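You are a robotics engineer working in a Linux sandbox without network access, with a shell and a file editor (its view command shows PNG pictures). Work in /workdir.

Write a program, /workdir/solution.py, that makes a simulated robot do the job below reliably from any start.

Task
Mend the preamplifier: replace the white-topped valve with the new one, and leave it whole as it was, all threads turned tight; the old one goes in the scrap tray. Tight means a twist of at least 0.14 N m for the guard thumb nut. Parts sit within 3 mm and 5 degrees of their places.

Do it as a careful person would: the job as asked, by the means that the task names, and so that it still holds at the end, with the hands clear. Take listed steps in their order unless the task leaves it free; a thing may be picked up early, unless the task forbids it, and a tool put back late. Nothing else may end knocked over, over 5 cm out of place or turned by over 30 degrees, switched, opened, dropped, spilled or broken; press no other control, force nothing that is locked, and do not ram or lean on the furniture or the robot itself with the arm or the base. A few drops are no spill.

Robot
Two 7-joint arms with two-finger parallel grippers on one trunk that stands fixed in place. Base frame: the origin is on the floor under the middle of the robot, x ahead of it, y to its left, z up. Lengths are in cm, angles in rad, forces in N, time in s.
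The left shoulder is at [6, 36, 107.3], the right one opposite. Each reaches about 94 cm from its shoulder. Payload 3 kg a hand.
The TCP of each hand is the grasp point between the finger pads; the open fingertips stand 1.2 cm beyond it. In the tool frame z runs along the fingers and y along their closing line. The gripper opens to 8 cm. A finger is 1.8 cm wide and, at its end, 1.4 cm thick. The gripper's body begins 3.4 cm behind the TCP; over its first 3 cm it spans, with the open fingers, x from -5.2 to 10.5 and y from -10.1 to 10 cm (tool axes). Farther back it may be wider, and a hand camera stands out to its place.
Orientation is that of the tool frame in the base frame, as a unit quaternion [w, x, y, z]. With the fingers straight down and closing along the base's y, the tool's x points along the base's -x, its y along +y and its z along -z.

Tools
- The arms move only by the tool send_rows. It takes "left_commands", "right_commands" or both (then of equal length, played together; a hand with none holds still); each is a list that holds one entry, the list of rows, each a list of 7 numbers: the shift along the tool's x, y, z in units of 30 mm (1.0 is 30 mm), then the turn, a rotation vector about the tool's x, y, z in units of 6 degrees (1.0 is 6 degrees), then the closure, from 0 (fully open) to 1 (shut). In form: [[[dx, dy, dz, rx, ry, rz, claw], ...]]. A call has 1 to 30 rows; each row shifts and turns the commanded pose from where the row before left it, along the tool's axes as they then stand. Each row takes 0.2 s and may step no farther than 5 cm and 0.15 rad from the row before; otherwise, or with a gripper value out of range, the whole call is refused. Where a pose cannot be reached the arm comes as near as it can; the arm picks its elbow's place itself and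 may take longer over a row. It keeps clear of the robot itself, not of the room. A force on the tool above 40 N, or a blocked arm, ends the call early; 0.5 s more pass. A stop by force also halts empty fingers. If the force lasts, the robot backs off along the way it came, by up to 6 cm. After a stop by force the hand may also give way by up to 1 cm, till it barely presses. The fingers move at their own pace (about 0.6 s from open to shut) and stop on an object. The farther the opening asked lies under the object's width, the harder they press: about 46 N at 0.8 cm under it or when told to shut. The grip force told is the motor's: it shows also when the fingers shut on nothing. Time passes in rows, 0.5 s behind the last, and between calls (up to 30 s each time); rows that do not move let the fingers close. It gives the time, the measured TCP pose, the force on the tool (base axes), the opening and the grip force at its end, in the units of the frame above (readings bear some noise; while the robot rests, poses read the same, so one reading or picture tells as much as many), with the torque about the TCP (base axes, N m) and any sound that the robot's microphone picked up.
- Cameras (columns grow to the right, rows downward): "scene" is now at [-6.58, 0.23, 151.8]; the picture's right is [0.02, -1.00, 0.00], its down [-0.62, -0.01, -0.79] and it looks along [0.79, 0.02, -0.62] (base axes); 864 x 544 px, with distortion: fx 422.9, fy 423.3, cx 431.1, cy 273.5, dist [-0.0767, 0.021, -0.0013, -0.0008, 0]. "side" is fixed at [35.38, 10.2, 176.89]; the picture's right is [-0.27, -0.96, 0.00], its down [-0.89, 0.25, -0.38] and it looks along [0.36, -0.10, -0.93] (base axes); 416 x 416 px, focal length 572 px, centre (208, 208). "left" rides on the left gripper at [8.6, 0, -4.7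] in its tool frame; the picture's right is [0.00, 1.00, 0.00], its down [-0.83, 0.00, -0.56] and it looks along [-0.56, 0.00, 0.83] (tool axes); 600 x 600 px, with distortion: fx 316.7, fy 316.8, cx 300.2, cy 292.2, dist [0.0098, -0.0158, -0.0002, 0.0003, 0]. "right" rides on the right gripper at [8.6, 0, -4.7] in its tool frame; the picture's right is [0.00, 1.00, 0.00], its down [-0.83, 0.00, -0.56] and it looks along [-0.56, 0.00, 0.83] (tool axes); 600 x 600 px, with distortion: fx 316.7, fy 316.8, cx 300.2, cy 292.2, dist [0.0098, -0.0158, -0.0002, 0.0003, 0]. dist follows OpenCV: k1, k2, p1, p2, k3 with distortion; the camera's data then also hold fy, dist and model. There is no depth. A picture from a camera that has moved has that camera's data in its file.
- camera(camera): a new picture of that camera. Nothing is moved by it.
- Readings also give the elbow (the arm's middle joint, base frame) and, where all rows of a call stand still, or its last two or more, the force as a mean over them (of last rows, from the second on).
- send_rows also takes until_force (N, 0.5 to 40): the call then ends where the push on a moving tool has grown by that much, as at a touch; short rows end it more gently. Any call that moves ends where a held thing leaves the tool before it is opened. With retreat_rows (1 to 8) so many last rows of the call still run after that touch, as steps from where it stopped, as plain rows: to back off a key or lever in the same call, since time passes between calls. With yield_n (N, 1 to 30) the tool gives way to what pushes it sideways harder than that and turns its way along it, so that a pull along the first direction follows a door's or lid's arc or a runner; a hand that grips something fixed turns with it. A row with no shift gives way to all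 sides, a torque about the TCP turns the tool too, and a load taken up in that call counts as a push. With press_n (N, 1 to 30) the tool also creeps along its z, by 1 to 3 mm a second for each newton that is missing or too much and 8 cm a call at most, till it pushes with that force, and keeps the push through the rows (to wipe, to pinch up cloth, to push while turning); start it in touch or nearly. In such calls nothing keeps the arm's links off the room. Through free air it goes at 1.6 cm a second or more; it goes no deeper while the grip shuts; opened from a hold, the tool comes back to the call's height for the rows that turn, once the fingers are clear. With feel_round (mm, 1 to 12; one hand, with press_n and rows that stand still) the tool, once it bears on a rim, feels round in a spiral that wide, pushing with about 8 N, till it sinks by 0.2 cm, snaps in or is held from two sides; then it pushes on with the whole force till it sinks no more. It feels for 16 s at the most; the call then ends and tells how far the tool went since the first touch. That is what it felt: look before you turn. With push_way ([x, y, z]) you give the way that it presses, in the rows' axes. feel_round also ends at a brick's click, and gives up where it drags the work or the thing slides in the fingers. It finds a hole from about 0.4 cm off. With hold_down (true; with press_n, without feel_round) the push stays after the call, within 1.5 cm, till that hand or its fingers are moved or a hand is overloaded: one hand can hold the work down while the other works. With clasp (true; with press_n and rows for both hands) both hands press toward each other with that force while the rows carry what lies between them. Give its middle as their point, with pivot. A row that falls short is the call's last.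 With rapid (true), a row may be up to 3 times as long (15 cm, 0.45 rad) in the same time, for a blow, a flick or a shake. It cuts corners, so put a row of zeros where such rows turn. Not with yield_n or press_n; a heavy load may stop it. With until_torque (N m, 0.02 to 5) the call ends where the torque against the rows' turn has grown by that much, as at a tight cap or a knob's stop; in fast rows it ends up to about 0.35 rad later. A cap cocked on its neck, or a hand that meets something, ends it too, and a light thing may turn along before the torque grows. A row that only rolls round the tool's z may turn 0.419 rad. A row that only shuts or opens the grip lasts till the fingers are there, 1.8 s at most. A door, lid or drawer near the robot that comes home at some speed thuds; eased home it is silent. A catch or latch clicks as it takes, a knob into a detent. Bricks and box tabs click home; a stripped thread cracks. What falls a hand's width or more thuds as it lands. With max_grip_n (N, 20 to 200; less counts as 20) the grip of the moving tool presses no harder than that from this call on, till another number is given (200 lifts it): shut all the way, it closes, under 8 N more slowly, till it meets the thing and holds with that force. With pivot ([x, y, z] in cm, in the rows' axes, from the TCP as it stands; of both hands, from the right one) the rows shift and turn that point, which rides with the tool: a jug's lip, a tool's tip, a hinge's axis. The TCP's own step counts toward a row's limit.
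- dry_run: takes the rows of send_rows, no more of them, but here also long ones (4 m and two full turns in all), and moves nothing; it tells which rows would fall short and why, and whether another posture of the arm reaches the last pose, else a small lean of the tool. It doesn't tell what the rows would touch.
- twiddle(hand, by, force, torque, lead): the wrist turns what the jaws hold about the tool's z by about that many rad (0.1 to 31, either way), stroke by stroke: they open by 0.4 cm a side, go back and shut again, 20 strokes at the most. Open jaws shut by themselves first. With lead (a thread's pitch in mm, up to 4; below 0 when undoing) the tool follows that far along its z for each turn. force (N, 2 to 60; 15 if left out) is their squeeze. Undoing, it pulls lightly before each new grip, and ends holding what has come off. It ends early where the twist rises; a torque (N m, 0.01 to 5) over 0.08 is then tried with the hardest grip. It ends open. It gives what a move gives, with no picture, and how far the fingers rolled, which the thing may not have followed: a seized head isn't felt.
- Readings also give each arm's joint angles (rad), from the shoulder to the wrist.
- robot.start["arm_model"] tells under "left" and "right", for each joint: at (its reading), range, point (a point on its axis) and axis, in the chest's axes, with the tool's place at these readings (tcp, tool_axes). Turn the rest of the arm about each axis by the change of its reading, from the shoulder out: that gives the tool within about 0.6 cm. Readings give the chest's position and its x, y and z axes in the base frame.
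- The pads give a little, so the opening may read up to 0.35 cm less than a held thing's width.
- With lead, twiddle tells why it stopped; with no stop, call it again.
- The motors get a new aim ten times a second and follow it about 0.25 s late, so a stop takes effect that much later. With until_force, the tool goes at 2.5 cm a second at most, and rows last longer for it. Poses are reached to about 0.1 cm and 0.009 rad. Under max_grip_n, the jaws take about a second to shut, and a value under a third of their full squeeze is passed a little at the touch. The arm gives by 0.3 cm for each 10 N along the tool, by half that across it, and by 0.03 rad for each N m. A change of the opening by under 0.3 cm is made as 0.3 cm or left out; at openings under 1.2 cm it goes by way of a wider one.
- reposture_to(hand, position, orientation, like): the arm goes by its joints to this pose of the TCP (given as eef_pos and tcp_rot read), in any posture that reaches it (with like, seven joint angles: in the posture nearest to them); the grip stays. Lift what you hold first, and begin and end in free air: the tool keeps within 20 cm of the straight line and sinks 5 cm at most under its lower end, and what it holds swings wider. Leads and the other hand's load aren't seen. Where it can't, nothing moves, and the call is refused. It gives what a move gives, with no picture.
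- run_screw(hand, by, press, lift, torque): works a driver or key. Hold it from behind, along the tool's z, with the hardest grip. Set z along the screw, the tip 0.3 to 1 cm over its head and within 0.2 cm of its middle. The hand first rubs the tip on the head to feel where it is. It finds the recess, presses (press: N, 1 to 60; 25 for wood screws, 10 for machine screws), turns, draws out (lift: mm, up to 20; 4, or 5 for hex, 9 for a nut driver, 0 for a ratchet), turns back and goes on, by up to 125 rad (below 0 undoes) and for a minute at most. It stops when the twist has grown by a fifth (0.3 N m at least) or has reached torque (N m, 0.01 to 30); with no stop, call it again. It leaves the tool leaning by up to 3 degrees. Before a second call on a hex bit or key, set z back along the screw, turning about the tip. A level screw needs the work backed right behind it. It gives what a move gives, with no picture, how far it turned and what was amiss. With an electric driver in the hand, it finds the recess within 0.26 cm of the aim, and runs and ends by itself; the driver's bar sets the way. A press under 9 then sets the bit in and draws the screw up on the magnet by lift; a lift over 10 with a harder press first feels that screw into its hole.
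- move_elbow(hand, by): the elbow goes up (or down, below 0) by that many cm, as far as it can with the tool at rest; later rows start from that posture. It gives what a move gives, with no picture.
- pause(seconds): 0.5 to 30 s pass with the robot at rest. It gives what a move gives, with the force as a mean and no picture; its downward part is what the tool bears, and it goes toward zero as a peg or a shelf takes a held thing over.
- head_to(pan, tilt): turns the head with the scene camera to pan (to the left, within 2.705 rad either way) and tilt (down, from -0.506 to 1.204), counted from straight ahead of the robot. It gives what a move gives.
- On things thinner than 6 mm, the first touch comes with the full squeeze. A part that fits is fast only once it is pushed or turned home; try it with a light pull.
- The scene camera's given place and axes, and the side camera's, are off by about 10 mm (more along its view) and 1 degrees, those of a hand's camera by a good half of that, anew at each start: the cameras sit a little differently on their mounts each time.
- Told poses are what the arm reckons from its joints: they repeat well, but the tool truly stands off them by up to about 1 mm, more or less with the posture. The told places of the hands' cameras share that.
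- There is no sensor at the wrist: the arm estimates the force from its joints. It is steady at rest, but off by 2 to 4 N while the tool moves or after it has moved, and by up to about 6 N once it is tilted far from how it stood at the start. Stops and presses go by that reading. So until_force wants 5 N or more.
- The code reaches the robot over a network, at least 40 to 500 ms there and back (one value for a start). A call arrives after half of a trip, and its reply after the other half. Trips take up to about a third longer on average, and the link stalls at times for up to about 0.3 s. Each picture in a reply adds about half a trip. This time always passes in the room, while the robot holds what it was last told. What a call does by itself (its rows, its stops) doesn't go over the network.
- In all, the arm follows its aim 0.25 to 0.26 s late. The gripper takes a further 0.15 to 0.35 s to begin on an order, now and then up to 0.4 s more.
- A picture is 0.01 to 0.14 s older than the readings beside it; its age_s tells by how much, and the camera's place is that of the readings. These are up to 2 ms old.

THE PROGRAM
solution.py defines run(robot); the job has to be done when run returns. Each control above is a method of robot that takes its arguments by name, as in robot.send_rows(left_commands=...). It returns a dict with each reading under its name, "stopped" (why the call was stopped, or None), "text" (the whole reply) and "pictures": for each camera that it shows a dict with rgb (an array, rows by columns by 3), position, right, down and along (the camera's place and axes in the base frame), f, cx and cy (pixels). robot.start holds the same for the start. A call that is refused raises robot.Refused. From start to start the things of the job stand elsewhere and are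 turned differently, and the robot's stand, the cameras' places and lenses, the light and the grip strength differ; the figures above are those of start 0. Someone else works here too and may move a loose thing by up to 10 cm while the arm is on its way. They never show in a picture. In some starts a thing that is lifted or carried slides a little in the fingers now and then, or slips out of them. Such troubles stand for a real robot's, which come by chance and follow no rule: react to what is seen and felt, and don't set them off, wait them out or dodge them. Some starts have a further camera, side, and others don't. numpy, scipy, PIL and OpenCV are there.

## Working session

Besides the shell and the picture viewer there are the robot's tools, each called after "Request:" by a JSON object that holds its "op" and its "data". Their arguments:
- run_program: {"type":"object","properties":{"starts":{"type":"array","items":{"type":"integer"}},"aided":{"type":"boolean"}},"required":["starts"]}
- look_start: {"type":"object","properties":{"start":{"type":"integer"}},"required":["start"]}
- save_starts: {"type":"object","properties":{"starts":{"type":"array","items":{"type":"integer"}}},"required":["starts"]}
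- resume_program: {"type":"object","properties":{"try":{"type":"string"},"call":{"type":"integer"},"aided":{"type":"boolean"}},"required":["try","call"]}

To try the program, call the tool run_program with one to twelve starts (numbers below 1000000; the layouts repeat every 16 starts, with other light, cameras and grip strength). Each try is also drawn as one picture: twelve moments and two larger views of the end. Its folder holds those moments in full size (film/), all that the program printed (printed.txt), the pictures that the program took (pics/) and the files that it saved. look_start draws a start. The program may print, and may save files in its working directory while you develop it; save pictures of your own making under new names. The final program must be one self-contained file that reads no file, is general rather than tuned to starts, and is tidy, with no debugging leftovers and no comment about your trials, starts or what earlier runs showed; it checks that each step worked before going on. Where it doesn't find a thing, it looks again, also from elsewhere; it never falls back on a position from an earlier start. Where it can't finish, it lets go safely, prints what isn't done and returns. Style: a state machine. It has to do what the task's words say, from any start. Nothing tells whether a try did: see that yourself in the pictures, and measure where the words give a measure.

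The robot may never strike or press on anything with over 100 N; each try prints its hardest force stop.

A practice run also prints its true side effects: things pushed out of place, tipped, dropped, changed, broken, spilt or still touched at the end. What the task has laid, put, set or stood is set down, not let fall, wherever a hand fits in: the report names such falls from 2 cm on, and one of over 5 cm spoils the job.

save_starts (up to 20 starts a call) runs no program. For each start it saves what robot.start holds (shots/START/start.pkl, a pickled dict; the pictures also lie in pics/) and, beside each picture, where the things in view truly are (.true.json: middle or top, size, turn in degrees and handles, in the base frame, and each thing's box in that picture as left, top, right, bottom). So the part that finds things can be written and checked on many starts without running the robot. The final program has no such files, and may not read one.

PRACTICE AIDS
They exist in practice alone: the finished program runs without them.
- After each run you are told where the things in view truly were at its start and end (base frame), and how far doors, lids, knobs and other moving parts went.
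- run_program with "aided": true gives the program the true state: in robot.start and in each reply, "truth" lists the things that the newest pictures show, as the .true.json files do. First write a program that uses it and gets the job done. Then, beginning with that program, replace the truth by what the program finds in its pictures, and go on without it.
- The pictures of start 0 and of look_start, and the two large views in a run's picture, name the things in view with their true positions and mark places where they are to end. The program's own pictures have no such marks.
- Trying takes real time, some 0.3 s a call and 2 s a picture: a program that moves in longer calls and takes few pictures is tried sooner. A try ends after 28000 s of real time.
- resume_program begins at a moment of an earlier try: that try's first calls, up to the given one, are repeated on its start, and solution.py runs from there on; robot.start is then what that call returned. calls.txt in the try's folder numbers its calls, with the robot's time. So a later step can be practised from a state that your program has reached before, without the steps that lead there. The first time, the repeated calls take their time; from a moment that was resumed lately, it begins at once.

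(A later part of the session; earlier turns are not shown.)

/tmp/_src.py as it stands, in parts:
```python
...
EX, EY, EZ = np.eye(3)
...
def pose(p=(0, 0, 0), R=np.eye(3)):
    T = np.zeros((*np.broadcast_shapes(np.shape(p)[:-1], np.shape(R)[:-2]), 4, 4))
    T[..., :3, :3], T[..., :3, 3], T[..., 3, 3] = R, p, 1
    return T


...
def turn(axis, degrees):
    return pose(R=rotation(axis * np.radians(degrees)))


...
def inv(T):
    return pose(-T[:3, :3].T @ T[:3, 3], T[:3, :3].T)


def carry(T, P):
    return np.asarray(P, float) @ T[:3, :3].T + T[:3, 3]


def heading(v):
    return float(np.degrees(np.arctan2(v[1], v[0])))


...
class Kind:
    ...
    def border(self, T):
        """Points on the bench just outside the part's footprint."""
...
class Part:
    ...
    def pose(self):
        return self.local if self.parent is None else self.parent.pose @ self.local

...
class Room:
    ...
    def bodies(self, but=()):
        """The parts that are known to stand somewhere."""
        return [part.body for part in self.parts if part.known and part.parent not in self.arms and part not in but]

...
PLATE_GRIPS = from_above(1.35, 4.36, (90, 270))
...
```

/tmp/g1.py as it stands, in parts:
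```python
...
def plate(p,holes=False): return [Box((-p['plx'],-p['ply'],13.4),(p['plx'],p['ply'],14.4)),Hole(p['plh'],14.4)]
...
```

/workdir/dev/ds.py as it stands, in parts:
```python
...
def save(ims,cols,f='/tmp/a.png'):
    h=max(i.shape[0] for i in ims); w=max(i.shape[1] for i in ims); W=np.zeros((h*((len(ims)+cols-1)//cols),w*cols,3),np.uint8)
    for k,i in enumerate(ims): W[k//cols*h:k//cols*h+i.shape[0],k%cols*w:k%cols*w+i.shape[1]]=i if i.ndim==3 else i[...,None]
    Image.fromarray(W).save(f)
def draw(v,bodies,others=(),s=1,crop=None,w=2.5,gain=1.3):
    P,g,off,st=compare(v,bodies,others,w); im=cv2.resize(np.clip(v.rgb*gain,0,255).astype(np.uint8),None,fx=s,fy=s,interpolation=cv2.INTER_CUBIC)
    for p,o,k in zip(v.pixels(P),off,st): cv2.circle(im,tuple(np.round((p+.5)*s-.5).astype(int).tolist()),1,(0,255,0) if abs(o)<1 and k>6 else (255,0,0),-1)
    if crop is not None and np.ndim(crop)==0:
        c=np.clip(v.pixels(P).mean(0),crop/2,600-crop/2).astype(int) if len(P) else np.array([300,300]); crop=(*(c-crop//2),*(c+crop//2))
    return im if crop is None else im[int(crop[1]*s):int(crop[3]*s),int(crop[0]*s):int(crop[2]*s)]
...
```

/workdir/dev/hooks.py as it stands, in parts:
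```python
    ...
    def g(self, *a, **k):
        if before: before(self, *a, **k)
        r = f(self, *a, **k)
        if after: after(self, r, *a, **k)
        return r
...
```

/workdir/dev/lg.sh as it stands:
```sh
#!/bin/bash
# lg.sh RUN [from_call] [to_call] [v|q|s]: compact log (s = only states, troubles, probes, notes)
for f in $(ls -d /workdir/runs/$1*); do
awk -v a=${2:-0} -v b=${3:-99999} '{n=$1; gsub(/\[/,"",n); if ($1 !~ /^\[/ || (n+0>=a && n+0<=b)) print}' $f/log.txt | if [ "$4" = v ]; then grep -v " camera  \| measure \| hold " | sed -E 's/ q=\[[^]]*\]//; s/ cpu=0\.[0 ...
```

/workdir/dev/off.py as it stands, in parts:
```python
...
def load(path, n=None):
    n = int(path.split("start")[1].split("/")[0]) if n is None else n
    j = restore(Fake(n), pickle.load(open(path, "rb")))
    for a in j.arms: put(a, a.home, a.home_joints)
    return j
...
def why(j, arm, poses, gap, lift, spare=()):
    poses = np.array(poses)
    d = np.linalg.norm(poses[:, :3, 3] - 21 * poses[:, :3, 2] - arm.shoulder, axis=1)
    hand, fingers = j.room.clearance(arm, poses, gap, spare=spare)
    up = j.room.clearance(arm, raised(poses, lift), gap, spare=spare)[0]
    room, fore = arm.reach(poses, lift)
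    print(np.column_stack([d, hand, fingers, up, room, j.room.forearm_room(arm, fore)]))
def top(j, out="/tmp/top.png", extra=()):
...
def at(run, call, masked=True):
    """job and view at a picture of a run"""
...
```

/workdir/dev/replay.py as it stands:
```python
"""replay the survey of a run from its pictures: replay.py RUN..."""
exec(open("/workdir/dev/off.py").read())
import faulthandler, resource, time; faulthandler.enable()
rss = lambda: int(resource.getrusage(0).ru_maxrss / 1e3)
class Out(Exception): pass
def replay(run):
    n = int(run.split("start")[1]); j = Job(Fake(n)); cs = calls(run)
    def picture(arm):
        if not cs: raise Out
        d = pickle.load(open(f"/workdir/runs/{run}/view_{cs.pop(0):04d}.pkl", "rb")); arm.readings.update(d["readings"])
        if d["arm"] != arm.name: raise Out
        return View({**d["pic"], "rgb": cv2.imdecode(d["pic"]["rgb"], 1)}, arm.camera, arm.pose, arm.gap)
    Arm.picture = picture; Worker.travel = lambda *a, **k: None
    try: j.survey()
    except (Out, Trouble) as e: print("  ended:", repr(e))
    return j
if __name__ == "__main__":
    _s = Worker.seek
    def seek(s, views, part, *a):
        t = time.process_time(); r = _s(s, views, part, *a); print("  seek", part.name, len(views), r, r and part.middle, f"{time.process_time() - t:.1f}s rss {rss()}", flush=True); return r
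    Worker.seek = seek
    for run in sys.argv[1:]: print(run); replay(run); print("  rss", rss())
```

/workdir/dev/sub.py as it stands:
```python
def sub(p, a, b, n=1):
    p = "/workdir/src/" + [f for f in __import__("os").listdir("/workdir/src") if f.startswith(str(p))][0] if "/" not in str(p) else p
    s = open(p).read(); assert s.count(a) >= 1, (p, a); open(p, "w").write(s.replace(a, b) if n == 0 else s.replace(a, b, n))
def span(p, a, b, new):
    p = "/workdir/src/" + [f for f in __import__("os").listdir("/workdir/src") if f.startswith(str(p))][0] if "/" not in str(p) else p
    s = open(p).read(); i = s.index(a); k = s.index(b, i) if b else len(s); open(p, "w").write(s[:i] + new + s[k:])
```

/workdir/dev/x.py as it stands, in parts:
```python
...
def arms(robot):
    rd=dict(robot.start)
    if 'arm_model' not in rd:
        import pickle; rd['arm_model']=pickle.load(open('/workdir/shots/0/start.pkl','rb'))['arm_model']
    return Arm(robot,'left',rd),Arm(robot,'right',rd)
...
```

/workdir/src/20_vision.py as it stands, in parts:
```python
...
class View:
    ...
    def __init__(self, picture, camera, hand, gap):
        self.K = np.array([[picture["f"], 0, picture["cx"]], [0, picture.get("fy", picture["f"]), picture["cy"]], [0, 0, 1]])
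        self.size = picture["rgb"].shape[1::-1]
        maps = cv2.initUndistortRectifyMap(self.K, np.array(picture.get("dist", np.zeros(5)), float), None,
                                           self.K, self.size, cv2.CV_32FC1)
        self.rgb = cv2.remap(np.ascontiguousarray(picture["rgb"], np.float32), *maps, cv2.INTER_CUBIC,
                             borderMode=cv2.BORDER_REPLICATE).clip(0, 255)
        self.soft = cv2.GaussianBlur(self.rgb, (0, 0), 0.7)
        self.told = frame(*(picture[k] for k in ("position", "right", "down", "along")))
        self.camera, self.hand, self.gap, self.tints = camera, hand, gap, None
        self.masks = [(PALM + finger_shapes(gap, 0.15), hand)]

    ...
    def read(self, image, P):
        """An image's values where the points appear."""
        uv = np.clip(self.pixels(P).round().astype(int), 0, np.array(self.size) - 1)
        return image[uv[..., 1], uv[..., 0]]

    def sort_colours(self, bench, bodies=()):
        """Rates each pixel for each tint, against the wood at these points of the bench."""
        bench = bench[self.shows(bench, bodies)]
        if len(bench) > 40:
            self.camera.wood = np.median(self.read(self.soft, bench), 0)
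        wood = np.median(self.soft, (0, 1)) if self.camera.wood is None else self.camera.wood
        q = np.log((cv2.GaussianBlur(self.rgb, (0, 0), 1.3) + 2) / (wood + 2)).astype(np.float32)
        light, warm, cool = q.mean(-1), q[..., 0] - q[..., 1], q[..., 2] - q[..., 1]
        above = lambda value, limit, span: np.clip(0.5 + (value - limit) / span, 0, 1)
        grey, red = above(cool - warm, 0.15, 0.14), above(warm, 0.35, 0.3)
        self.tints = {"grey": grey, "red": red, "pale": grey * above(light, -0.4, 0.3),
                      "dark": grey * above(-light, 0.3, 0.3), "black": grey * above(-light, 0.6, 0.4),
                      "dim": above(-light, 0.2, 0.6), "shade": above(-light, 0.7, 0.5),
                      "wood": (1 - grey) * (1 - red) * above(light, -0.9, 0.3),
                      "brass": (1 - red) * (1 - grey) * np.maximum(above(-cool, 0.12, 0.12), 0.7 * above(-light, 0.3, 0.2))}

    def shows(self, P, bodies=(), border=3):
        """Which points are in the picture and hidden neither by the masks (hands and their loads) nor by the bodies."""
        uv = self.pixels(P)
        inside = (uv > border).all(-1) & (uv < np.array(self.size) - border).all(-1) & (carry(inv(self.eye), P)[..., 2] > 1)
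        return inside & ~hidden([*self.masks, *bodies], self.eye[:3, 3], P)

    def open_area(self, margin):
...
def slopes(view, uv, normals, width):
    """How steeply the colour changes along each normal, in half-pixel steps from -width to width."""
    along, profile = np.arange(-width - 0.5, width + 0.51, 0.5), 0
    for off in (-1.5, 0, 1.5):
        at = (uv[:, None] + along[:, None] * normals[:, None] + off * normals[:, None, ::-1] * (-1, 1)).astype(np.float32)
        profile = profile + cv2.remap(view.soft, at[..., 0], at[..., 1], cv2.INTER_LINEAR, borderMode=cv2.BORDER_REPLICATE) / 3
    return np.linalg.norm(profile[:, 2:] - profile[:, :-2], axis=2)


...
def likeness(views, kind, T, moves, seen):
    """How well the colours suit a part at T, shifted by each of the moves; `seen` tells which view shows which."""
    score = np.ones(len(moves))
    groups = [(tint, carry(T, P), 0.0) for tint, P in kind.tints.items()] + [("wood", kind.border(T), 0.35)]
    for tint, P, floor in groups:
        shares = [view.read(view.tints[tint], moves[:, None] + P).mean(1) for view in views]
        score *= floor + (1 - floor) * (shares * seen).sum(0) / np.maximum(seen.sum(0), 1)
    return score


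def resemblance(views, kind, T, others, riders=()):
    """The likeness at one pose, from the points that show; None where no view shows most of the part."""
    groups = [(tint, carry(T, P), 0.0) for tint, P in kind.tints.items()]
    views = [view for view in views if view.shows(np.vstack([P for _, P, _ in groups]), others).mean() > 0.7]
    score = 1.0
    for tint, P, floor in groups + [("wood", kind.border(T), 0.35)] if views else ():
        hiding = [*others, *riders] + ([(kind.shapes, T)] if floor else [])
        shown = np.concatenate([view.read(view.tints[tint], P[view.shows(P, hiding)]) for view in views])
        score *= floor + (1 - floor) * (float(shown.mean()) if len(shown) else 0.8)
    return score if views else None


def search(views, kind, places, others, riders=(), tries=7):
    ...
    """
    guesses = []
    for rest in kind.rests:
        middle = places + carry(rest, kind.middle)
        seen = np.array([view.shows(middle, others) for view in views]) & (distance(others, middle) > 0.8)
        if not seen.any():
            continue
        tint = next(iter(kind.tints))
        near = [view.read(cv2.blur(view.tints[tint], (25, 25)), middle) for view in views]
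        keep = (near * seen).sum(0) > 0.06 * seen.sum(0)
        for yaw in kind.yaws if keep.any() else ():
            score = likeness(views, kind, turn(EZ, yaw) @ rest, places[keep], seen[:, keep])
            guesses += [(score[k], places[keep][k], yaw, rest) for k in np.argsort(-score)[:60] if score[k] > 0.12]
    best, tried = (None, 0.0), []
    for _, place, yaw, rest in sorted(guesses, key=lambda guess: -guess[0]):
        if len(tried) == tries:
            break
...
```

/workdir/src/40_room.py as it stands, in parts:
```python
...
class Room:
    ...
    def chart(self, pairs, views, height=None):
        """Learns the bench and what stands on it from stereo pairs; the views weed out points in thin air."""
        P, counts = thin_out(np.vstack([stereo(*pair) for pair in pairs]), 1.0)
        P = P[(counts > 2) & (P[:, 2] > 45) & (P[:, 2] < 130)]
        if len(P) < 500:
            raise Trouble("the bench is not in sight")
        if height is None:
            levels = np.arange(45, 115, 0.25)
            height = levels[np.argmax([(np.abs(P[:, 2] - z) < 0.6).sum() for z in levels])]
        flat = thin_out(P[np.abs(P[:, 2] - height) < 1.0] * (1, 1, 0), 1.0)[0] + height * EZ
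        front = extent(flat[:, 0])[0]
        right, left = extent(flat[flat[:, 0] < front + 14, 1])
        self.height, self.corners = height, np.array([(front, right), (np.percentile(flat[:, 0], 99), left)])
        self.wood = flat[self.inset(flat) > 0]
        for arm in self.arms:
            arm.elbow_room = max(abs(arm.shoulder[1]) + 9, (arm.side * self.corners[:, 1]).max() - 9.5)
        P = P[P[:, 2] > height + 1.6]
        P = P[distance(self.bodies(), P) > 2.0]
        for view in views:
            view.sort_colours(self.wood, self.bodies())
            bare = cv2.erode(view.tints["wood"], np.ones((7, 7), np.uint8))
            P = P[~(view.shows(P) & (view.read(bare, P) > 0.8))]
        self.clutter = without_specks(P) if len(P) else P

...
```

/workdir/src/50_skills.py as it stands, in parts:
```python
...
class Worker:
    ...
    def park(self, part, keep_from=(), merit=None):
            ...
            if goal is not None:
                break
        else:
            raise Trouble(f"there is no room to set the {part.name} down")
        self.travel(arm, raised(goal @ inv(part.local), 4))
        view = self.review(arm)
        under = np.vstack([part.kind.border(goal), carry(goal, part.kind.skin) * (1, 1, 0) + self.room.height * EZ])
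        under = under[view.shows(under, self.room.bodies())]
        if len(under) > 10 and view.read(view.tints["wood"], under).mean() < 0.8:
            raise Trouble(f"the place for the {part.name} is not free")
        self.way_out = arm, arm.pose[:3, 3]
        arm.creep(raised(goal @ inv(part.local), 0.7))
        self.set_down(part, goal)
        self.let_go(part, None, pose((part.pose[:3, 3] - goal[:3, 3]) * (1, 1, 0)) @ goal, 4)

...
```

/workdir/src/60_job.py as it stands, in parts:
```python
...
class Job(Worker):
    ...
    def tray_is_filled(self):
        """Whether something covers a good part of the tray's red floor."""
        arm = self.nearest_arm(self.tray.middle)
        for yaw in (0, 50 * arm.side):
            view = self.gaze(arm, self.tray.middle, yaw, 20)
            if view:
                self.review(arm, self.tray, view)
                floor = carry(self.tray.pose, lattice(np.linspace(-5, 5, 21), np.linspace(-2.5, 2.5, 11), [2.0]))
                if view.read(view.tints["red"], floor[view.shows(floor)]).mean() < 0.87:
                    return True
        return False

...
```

```bash
cd /workdir && python3 - <<'EOF'
exec(open("/workdir/dev/sub.py").read())
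sub(20,'''        self.rgb = cv2.remap(np.ascontiguousarray(picture["rgb"], np.float32), *maps, cv2.INTER_CUBIC,
                             borderMode=cv2.BORDER_REPLICATE).clip(0, 255)
        self.soft = cv2.GaussianBlur(self.rgb, (0, 0), 0.7)
''','''        rgb = cv2.remap(np.ascontiguousarray(picture["rgb"], np.float32), *maps, cv2.INTER_CUBIC, borderMode=cv2.BORDER_REPLICATE)
        self.rgb = cv2.GaussianBlur(rgb.clip(0, 255), (0, 0), 0.7)
''')
sub(20,"cv2.GaussianBlur(self.rgb, (0, 0), 1.3)","cv2.GaussianBlur(self.rgb, (0, 0), 1.1)")
s=open("/workdir/src/20_vision.py").read().replace("self.soft","self.rgb").replace("v.soft","v.rgb").replace("view.soft","view.rgb"); open("/workdir/src/20_vision.py","w").write(s)
span(20,'        self.tints = {"grey"','    def shows(','''        tints = {"grey": grey, "red": red, "pale": grey * above(light, -0.4, 0.3),
                 "dark": grey * above(-light, 0.3, 0.3), "black": grey * above(-light, 0.6, 0.4),
                 "dim": above(-light, 0.2, 0.6), "shade": above(-light, 0.7, 0.5),
                 "wood": (1 - grey) * (1 - red) * above(light, -0.9, 0.3),
                 "brass": (1 - red) * (1 - grey) * np.maximum(above(-cool, 0.12, 0.12), 0.7 * above(-light, 0.3, 0.2))}
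        self.tints = {name: (255 * share).astype(np.uint8) for name, share in tints.items()}

    def tint(self, name, P, treat=lambda image: image):
        """How much of a tint the picture has where the points appear, from 0 to 1."""
        return self.read(treat(self.tints[name]), P) / 255

''')
sub(20,"view.read(view.tints[tint], moves[:, None] + P)","view.tint(tint, moves[:, None] + P)")
sub(20,"view.read(view.tints[tint], P[view.shows(P, hiding)])","view.tint(tint, P[view.shows(P, hiding)])")
sub(20,"view.read(cv2.blur(view.tints[tint], (25, 25)), middle)","view.tint(tint, middle, lambda image: cv2.blur(image, (25, 25)))")
sub(40,'''            bare = cv2.erode(view.tints["wood"], np.ones((7, 7), np.uint8))
            P = P[~(view.shows(P) & (view.read(bare, P) > 0.8))]''','''            bare = view.tint("wood", P, lambda image: cv2.erode(image, np.ones((7, 7), np.uint8))) > 0.8
            P = P[~(view.shows(P) & bare)]''')
sub(50,'view.read(view.tints["wood"], under)','view.tint("wood", under)')
sub(60,'view.read(view.tints["red"], floor[view.shows(floor)])','view.tint("red", floor[view.shows(floor)])')
EOF
grep -n "tints\[" src/*.py | cut -c1-120; OMP_NUM_THREADS=1 timeout 500 python3 dev/replay.py 030_start50;  W=200 dev/lg.sh 030_start54 34 60 | head -40
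```

```text
src/20_vision.py:57:        return self.read(treat(self.tints[name]), P) / 255
030_start50
  seek preamplifier 2 True [77.18  5.88 83.16] 1.1s rss 294
  seek scrap tray 4 True [ 77.59 -22.19  81.1 ] 0.7s rss 398
  seek holder 4 True [74.72 23.59 81.9 ] 0.9s rss 398
  seek new valve 4 False False 1.9s rss 434
  seek new valve 6 True [81.93 24.92 81.47] 2.8s rss 457
  rss 457
[34 58s] calibrated n=7 amp [71.23 9.92 79.96] -0.17 fix [-0.1 -0.33 -0.47] [-0.09 0.08 -0.5 ] ERR [ 0.13 -0.08 -0.06] yaw -0.2/-90.0 tilt 0.0/0
[34 58s] calibrated n=7 amp [71.23 9.92 79.96] -0.16 fix [-0.1 -0.33 -0.47] [-0.09 0.08 -0.51] ERR [ 0.13 -0.08 -0.06] yaw -0.2/-90.0 tilt 0.0/0
[34 58s] calibrated n=9 amp [71.17 10.01 79.96] 0.11 fix [ 0.07 -0.18 0.79] [ 0.37 -0.03 -0.46] ERR [ 0.07 0.01 -0.06] yaw 0.1/-90.0 tilt 0.0/0
[34 58s] measure preamplifier sup=0.67 d=[0.01 0. 0. ] 
[34 58s] seek scrap tray True [ 84. -18.73 79.96] ERR [ 0.4 -0.13 -0.04] yaw 80.3/-100.0 tilt 0.0/0
[34 58s] seek holder True [73.16 26.29 79.96] ERR [ 0.06 -0.01 -0.04] yaw 58.4/-122.0 tilt 0.0/0
[34 58s] seek new valve True [68.06 21.62 81.68] ERR [0.08 0.02 0.01] yaw 162.9/56.0 tilt 92.4/93
[34 58s] STATE STAND_VALVE
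[34 58s] choose new valve None
[34 58s] choose new valve None
[34 58s] choose new valve None
[34 58s] choose new valve None
[38 100s] measure holder sup=0.64 d=[-0.06 -0.01 -0. ] ERR [-0. -0.02 -0.04] yaw 58.2/-122.0 tilt 0.0/0
[38 100s] measure new valve sup=0.46 d=[-0.04 0.01 -0. ] ERR [0.04 0.03 0.01] yaw 163.0/56.0 tilt 92.4/93
[38 100s] NOT CONFIRMED new valve
[38 100s] seek new valve False
[38 100s] TROUBLE STAND_VALVE: not where it was: the new valve
[43 110s] measure preamplifier sup=0.64 d=[ 0.09 -0.09 0. ] 
[43 110s] measure scrap tray sup=0.72 d=[-0.03 0.01 0. ] ERR [ 0.38 -0.12 -0.04] yaw 80.0/-100.0 tilt 0.0/0
[43 110s] measure holder sup=0.85 d=[ 0.05 -0.01 0. ] 
[43 110s] seek new valve True [68.06 21.68 81.68] ERR [ 0.04 -0.02 0.01] yaw 161.5/56.0 tilt 92.4/93
[43 110s] STATE STAND_VALVE
[43 110s] choose new valve None
[43 110s] choose new valve None
[43 110s] choose new valve None
[43 110s] choose new valve None
[47 138s] measure preamplifier sup=0.61 d=[-0.11 0.06 0. ] 
[47 138s] measure holder sup=0.72 d=[-0.02 0.03 -0. ] ERR [ 0.04 -0. -0.04] yaw 58.2/-122.0 tilt 0.0/0
[47 138s] measure new valve sup=0.49 d=[-0.02 -0.06 -0. ] ERR [0.05 0.01 0.01] yaw 162.9/56.0 tilt 92.4/93
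[47 138s] NOT CONFIRMED new valve
[47 138s] seek new valve False
[47 138s] TROUBLE STAND_VALVE: not where it was: the new valve
[52 148s] measure preamplifier sup=0.65 d=[ 0.11 -0.03 0. ] 
[52 148s] measure scrap tray sup=0.68 d=[0.05 0.02 0. ] ERR [ 0.43 -0.1 -0.04] yaw 79.9/-100.0 tilt 0.0/0
[52 148s] measure holder sup=0.84 d=[ 0.03 -0.02 0. ] 
[52 148s] seek new valve True [68.07 21.65 81.68] ERR [0.08 0.02 0.01] yaw 162.4/56.0 tilt 92.4/93
[52 148s] STATE STAND_VALVE
[52 148s] choose new valve None
[52 148s] choose new valve None
[52 148s] choose new valve None
```

```bash
cd /workdir && cat > /tmp/v.py <<'EOF'
exec(open("/workdir/dev/off.py").read())
ims=[]
for run,call in (("030_start54",38),):
    j,arm,v=at(run,call); p=j.new
    im=draw(v,[p.body],j.room.bodies([p]),1,gain=1.6)
    for tint,P in [*p.kind.tints.items(),("wood",None)]:
        P=p.kind.border(p.pose) if P is None else carry(p.pose,P)
        ok=v.shows(P,j.room.bodies([p])+([p.body] if tint=="wood" else [])); print(tint,ok.sum(),v.tint(tint,P[ok]).mean())
    ims+=[im,v.tints["black"],v.tints["wood"]]
    print(v.camera.wood)
save(ims,3)
EOF
python3 /tmp/v.py
```

```text
black 8 0.0784313725490196
grey 16 0.5279411764705882
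wood 13 0.9791855203619909
[97.57 76.54 58.76]
```

View /tmp/a.png

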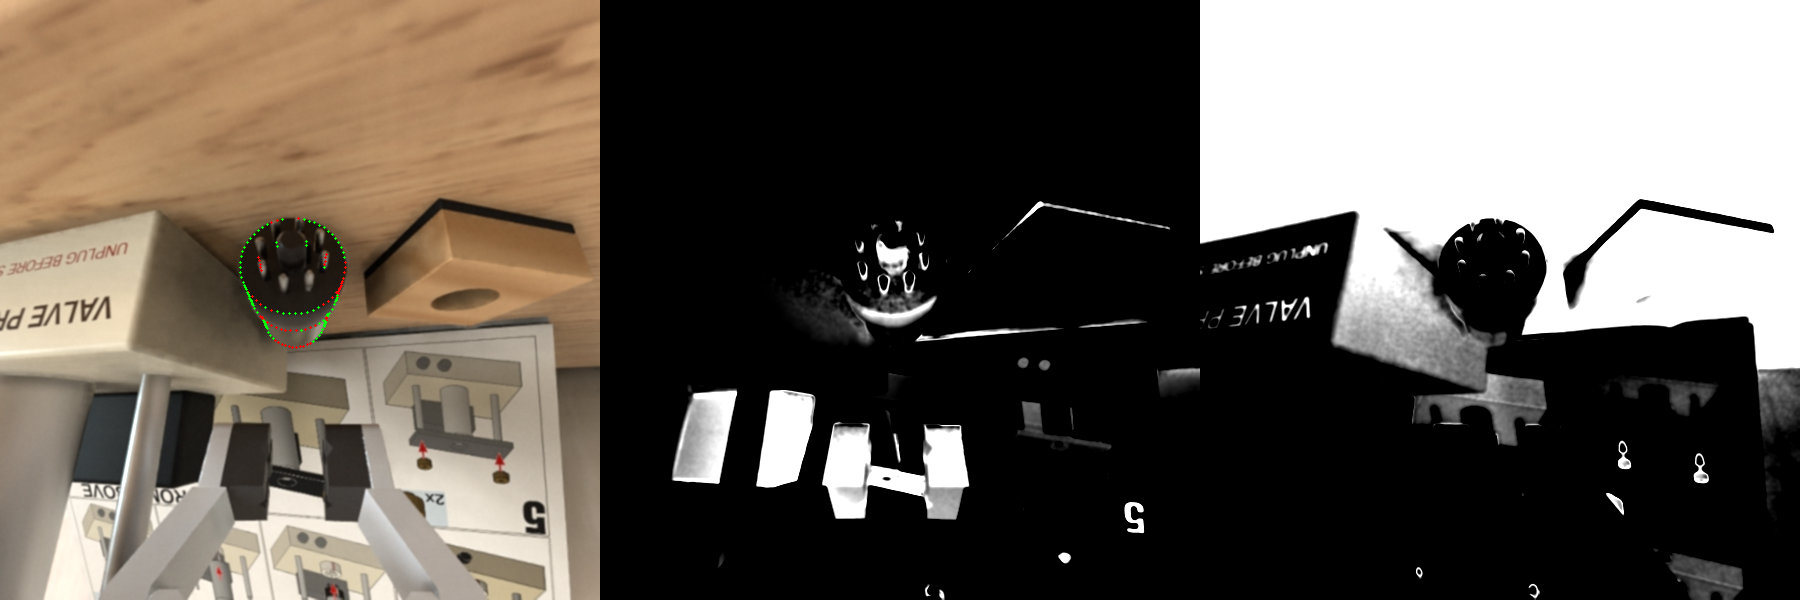

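```bash
cd /workdir && python3 - <<'EOF'
exec(open("/workdir/dev/sub.py").read())
sub(20,'''"black": grey * above(-light, 0.6, 0.4),''','''"black": np.maximum(grey * above(-light, 0.6, 0.4), above(-light, 0.9, 0.4)),''')
EOF
W=200 dev/lg.sh 030_start46 0 230 | grep -i "plate\|TROUBLE" | tail -12; cat > /tmp/v.py <<'EOF'
exec(open("/workdir/dev/off.py").read())
f=sorted(glob.glob("/workdir/runs/030_start46/state_*"))[-1]; j=load(f); print(j.room.corners, j.arms[0].elbow_room, j.plate.pose[:3,3], heading(j.plate.pose[:3,0]))
why(j,j.arms[0],[j.plate.pose@g.pose for g in PLATE_GRIPS],6.2,4,[j.plate,j.arms[1]])
top(j,"/tmp/t1.png")
f=sorted(glob.glob("/workdir/runs/030_start53/state_*"))[-1]; j=load(f); print(j.room.corners, j.arms[0].elbow_room, j.plate.local)
top(j,"/tmp/t2.png")
save([cv2.imread(f)[250:750,100:1300,::-1] for f in ("/tmp/t1.png","/tmp/t2.png")],1)
EOF
python3 /tmp/v.py;  W=200 dev/lg.sh 030_start53 100 130 | head -30
```

```text
[216 830s] choose guard plate None
[216 830s] TROUBLE FIT_PLATE: no grip suits the guard plate
[222 842s] measure guard plate sup=0.75 d=[ 0.05 -0. -0. ] ERR [-0.12 0.14 -0.12] yaw 44.8/-45.0 tilt 0.0/0
[222 842s] STATE FIT_PLATE
[222 842s] choose guard plate None
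[222 842s] choose guard plate None
[222 842s] TROUBLE FIT_PLATE: no grip suits the guard plate
[228 853s] measure guard plate sup=0.72 d=[-0. 0.01 0. ] ERR [-0.12 0.15 -0.12] yaw 44.8/-45.0 tilt 0.0/0
[228 853s] STATE FIT_PLATE
[228 853s] choose guard plate None
[228 853s] choose guard plate None
[228 853s] TROUBLE FIT_PLATE: no grip suits the guard plate
[[ 62.79 -51.5 ]
 [104.45  58.34]] 48.84196237899626 [71.79 45.35 79.89] 44.82028662698054
[[66.62 -0.44  0.15 -1.37 -1.   15.09]
 [66.62 -0.44  0.15 -1.37  1.02 15.05]]
[[ 62.85 -43.44]
 [103.92  63.27]] 53.77012824314089 [[ 0.    1.    0.   -0.03]
 [ 1.   -0.   -0.   -0.  ]
 [ 0.    0.   -1.    1.25]
 [ 0.    0.    0.    1.  ]]
[100 398s] measure right nut sup=0.71 d=[-0.01 -0.02 0. ] ERR [ 0.03 -0.01 0.07] yaw 0.3/-90.0 tilt 0.0/0
[107 586s] SLIDE right nut move=[-0. 0. 0.22] belief ERR [ 0.11 -0.04 -0.38] yaw -10.2/-88.0 tilt 1.4/0
[109 591s] hold right nut move=[0. 0. 0.] belief ERR [ 0.09 -0.06 -0.21] yaw -10.3/-88.0 tilt 0.3/2
[109 591s] measure left nut sup=0.75 d=[0.2 0. 0. ] ERR [ 0.11 -0.09 0.07] yaw -155.6/111.0 tilt 0.0/0
[111 595s] let go right nut [71.4 41.08 80.18] [71.4 41.08 80.02]
[113 598s] STATE LIFT_PLATE
[113 598s] choose guard plate ('left', array([0. , 0. , 1.35]), array([ 0., 0., -1.]))
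[116 604s] measure preamplifier sup=0.52 d=[-0.04 -0.06 0. ] 
[116 604s] measure guard plate sup=0.61 d=[0. 0. 0.] ERR [ 0.07 -0.06 0.03] yaw 0.1/-90.0 tilt 0.0/0
[118 606s] measure guard plate sup=0.61 d=[-0.02 -0.01 0. ] ERR [ 0.05 -0.07 0.03] yaw -0.0/-90.0 tilt 0.0/0
[122 612s] hold guard plate move=[0. 0. 0.] belief ERR [-0.1 0.01 -0.04] yaw 0.2/-90.0 tilt 0.4/1
[122 612s] TROUBLE LIFT_PLATE: there is no room to set the guard plate down
[124 619s] hold guard plate move=[0. 0. 0.] belief ERR [ 0.03 -0.08 -0.15] yaw 89.8/0.0 tilt 9.7/10
[127 624s] measure preamplifier sup=0.58 d=[-0.01 -0.02 -0. ] 
[127 624s] measure scrap tray sup=0.71 d=[ 0.08 -0.11 0. ] ERR [ 0.36 -0.21 0.02] yaw 66.6/-113.0 tilt 0.0/0
[127 624s] STATE LIFT_PLATE
[127 624s] TROUBLE LIFT_PLATE: there is no room to set the guard plate down
[130 632s] hold guard plate move=[0. 0. 0.] belief ERR [ 0.04 -0.08 -0.1 ] yaw 90.0/0.0 tilt 10.0/10
```

View /tmp/a.png

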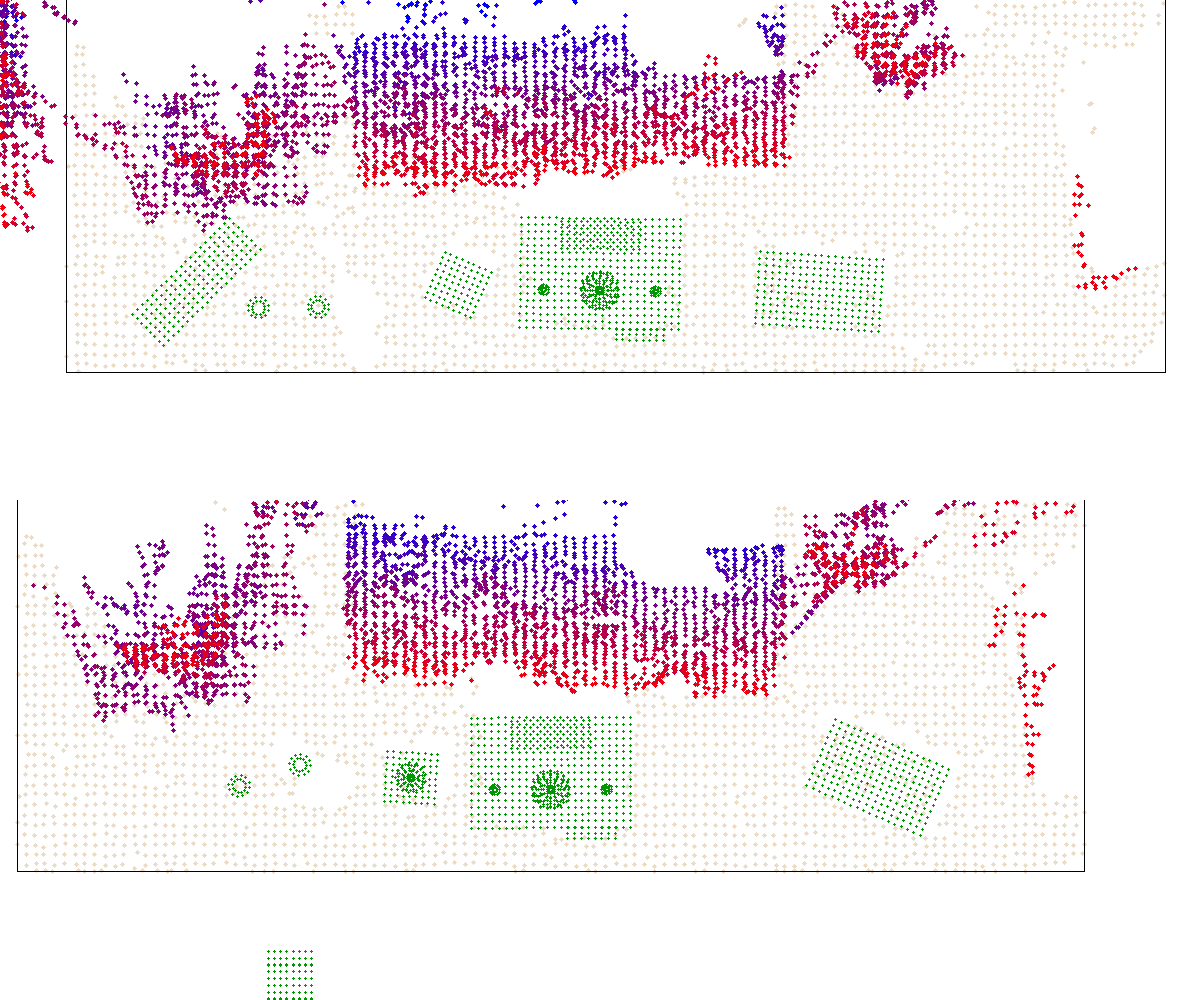

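```bash
cd /workdir && cat > /tmp/v.py <<'EOF'
exec(open("/workdir/dev/off.py").read())
f=sorted(glob.glob("/workdir/runs/030_start53/state_*"))[-1]; j=load(f); a=j.arms[0]
G=[pose((x,y,j.room.height))@turn(EZ,yaw)@inv(j.plate.local) for x,y,yaw in ((66.5,-6,0),(66.5,-6,180),(68,-8,0),(68,-8,180),(70,-9,90),(70,-9,-90),(66.5,52,0),(66.5,52,180),(70,50,90),(70,50,-90),(70,33,90),(70,33,-90))]
why(j,a,G,6.2,4,[j.arms[1]])
EOF
python3 /tmp/v.py; W=230 dev/lg.sh 030_start51 0 999 v | grep -B8 -A14 -m1 "left the tool" ; W=200 dev/lg.sh 030_start44 0 999 v | grep -B3 -A16 -m1 "left the tool" | cut -c1-200
```

```text
[[73.83  0.03  0.04  2.45  0.79 14.98]
 [73.76  3.49  0.04  6.   -1.   14.94]
 [76.21  0.04  0.04  1.75  0.61 14.98]
 [76.14  2.35  0.04  6.   -1.   14.94]
 [78.43  0.79  0.04  2.52  0.41 14.98]
 [78.33  0.78  0.04  2.2   0.42 14.92]
 [62.74  1.37  0.04  1.12  1.11 14.94]
 [62.77  1.38  0.04  1.12  0.81 14.96]
 [65.74  1.69  0.04  1.62  1.05 14.99]
 [65.62  1.03  0.04 -0.13  0.23 14.91]
 [64.3  -1.37  0.04 -0.14  1.08 14.99]
 [64.18 -1.35  0.04 -0.13  0.55 14.91]]
[221 861s] l rows 5 p=[76.07 15.02 98.7 ] yaw=-89.8 lean=0.5 F=[-1.1 -0.2 -1.6] Mz=-0.03 gap=6.12
[221 861s] STATE TIGHTEN_NUTS
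[221 861s] choose right nut ('left', array([0. , 0. , 1.6]), array([ 0., 0., -1.]))
[222 862s] l rows 1 p=[76.07 15.01 98.7 ] yaw=-89.8 lean=0.5 F=[-1.1 -0.2 -1.4] Mz=-0.04 gap=3.82
[223 868s] l rows 24 p=[74.52 -1.99 85.43] yaw=60.5 lean=0.1 F=[-0.1 -0.1 0.4] Mz=0.02 gap=3.82
[225 871s] l rows 9 {'until_force': 6.0} p=[74.52 -1.97 81.48] yaw=60.5 lean=0.1 F=[-0.5 -0.7 3.1] Mz=0.11 gap=3.82
[227 873s] l rows 1 p=[74.52 -1.97 81.48] yaw=60.5 lean=0.1 F=[-0.4 -0.8 3. ] Mz=0.11 gap=2.0
[228 876s] l rows 10 p=[74.52 -1.96 84. ] yaw=60.5 lean=0.1 F=[-1.2 -0.9 -0.7] Mz=0.00 gap=2.0
[229 877s] NOTE stopped in row 3: the held thing left the tool
[229 877s] l rows 3 p=[74.58 -1.99 85.39] yaw=60.5 lean=0.1 F=[-0.6 -0.1 -0.7] Mz=0.03 gap=0.0 stopped in row 3: the held thing left the tool
[229 877s] TROUBLE TIGHTEN_NUTS: the left arm was stopped: stopped in row 3 (left hand): the held thing left the tool; the commanded pose is now the measured one
[230 879s] l rows 1 p=[74.58 -1.99 85.4 ] yaw=60.5 lean=0.1 F=[-0.7 -0.1 -0.9] Mz=0.03 gap=3.91
[231 884s] l rows 21 p=[ 48.03 35.99 118.3 ] yaw=-0.0 lean=0.2 F=[ 0.2 -0.4 1. ] Mz=-0.01 gap=3.91
[232 888s] r rows 15 p=[71.39 -2.07 93.43] yaw=0.3 lean=0.3 F=[-1.4 -0.7 1.5] Mz=0.05 gap=4.85
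[234 892s] r rows 11 p=[73.49 -4.96 93.53] yaw=70.0 lean=0.1 F=[ 0.5 -2.1 0.2] Mz=0.02 gap=4.85
[235 892s] look_below right nut -> None [([76.3, 36.1, 80.7], 167.0, 0), ([72.7, -1.7, 81.0], 55.0, 90)]
[235 892s] seek right nut False
[235 892s] seek right nut False
[236 896s] r rows 15 p=[ 47.85 -35.87 118.42] yaw=-0.3 lean=0.3 F=[-0.9 -1.4 0. ] Mz=0.12 gap=4.85
[237 900s] l rows 14 p=[ 65.29 -1.87 100.89] yaw=50.3 lean=9.8 F=[-1.3 0.3 -0.7] Mz=-0.11 gap=3.91
[239 904s] l rows 14 p=[ 47.97 36.04 118.18] yaw=-0.2 lean=0.3 F=[-1.2 -0.7 0.6] Mz=-0.04 gap=3.91
[240 908s] r rows 13 p=[ 65.36 -1.9 100.93] yaw=-50.5 lean=10.2 F=[-0.6 -1.1 -1.3] Mz=0.13 gap=4.85
[241 908s] seek right nut False
[100 602s] l rows 2 p=[76.03 10.05 98.72] yaw=-90.0 lean=0.2 F=[ 1.5 0.3 -1.3] Mz=0.01 gap=6.12
[101 605s] l rows 10 {'until_force': 6.0} p=[76.07 9.99 94.76] yaw=-90.0 lean=0.4 F=[ 1.8 0.2 -0.2] Mz=-0.03 gap=6.12
[103 608s] l rows 1 p=[76.07 9.99 94.77] yaw=-90.0 lean=0.4 F=[ 2. 0.3 -0.1] Mz=-0.03 gap=4.32
[104 610s] NOTE stopped in row 8: the held thing left the tool
[104 610s] l rows 10 p=[76.08 10.01 96.68] yaw=-90.0 lean=0.3 F=[ 0.7 -1.2 -1. ] Mz=0.00 gap=3.32 stopped in row 8: the held thing left the tool
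[104 610s] TROUBLE LIFT_PLATE: the left arm was stopped: stopped in row 8 (left hand): the held thing left the tool; the commanded pose is now the measured one
[105 612s] l rows 1 p=[76.08 10. 96.68] yaw=-90.0 lean=0.4 F=[ 0.8 -1.1 -1. ] Mz=0.00 gap=5.14
[106 613s] l rows 4 p=[76.07 10.01 98.77] yaw=-90.0 lean=0.4 F=[ 0.6 0.1 -0.5] Mz=-0.13 gap=5.14
[107 617s] l rows 14 p=[ 72.9 10.06 106.61] yaw=-0.1 lean=0.3 F=[ 2.4 -0.1 -1. ] Mz=-0.07 gap=5.14
[109 621s] l rows 11 p=[ 75.01 13. 106.59] yaw=-70.0 lean=0.2 F=[ 1.7 0.9 -0.9] Mz=-0.09 gap=5.14
[110 621s] look_below guard plate -> preamplifier [([76.0, 10.0, 93.9], -90.0, 0)]
[110 621s] STATE LIFT_PLATE
[110 621s] choose guard plate ('left', array([0. , 0. , 1.35]), array([ 0., 0., -1.]))
[111 623s] l rows 1 p=[ 75.01 12.99 106.59] yaw=-69.9 lean=0.2 F=[ 1.8 0.9 -1. ] Mz=-0.10 gap=6.13
[112 625s] l rows 4 p=[76.11 10.02 98.68] yaw=-90.4 lean=0.2 F=[ 0.8 -0.2 -0.1] Mz=-0.13 gap=6.13
[114 628s] l rows 9 {'until_force': 6.0} p=[76.08 10.03 94.74] yaw=-89.9 lean=0.2 F=[0.3 0.6 0. ] Mz=0.00 gap=6.13
[116 631s] l rows 1 p=[76.07 10.02 94.75] yaw=-89.9 lean=0.2 F=[0.4 0.5 0.1] Mz=-0.01 gap=4.32
[117 634s] l rows 10 p=[76.04 10.02 97.13] yaw=-89.9 lean=0.2 F=[ 1.3 0.8 -0.4] Mz=-0.08 gap=4.32
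[118 635s] l rows 3 p=[76.1 10.03 98.79] yaw=-89.9 lean=0.2 F=[ 0.4 0.9 -1.1] Mz=-0.11 gap=4.32
[120 643s] l rows 25 p=[76.34 55.09 85.28] yaw=-44.8 lean=0.2 F=[ 1.1 0.2 -0.8] Mz=-0.03 gap=4.32 cpu=1.5
```

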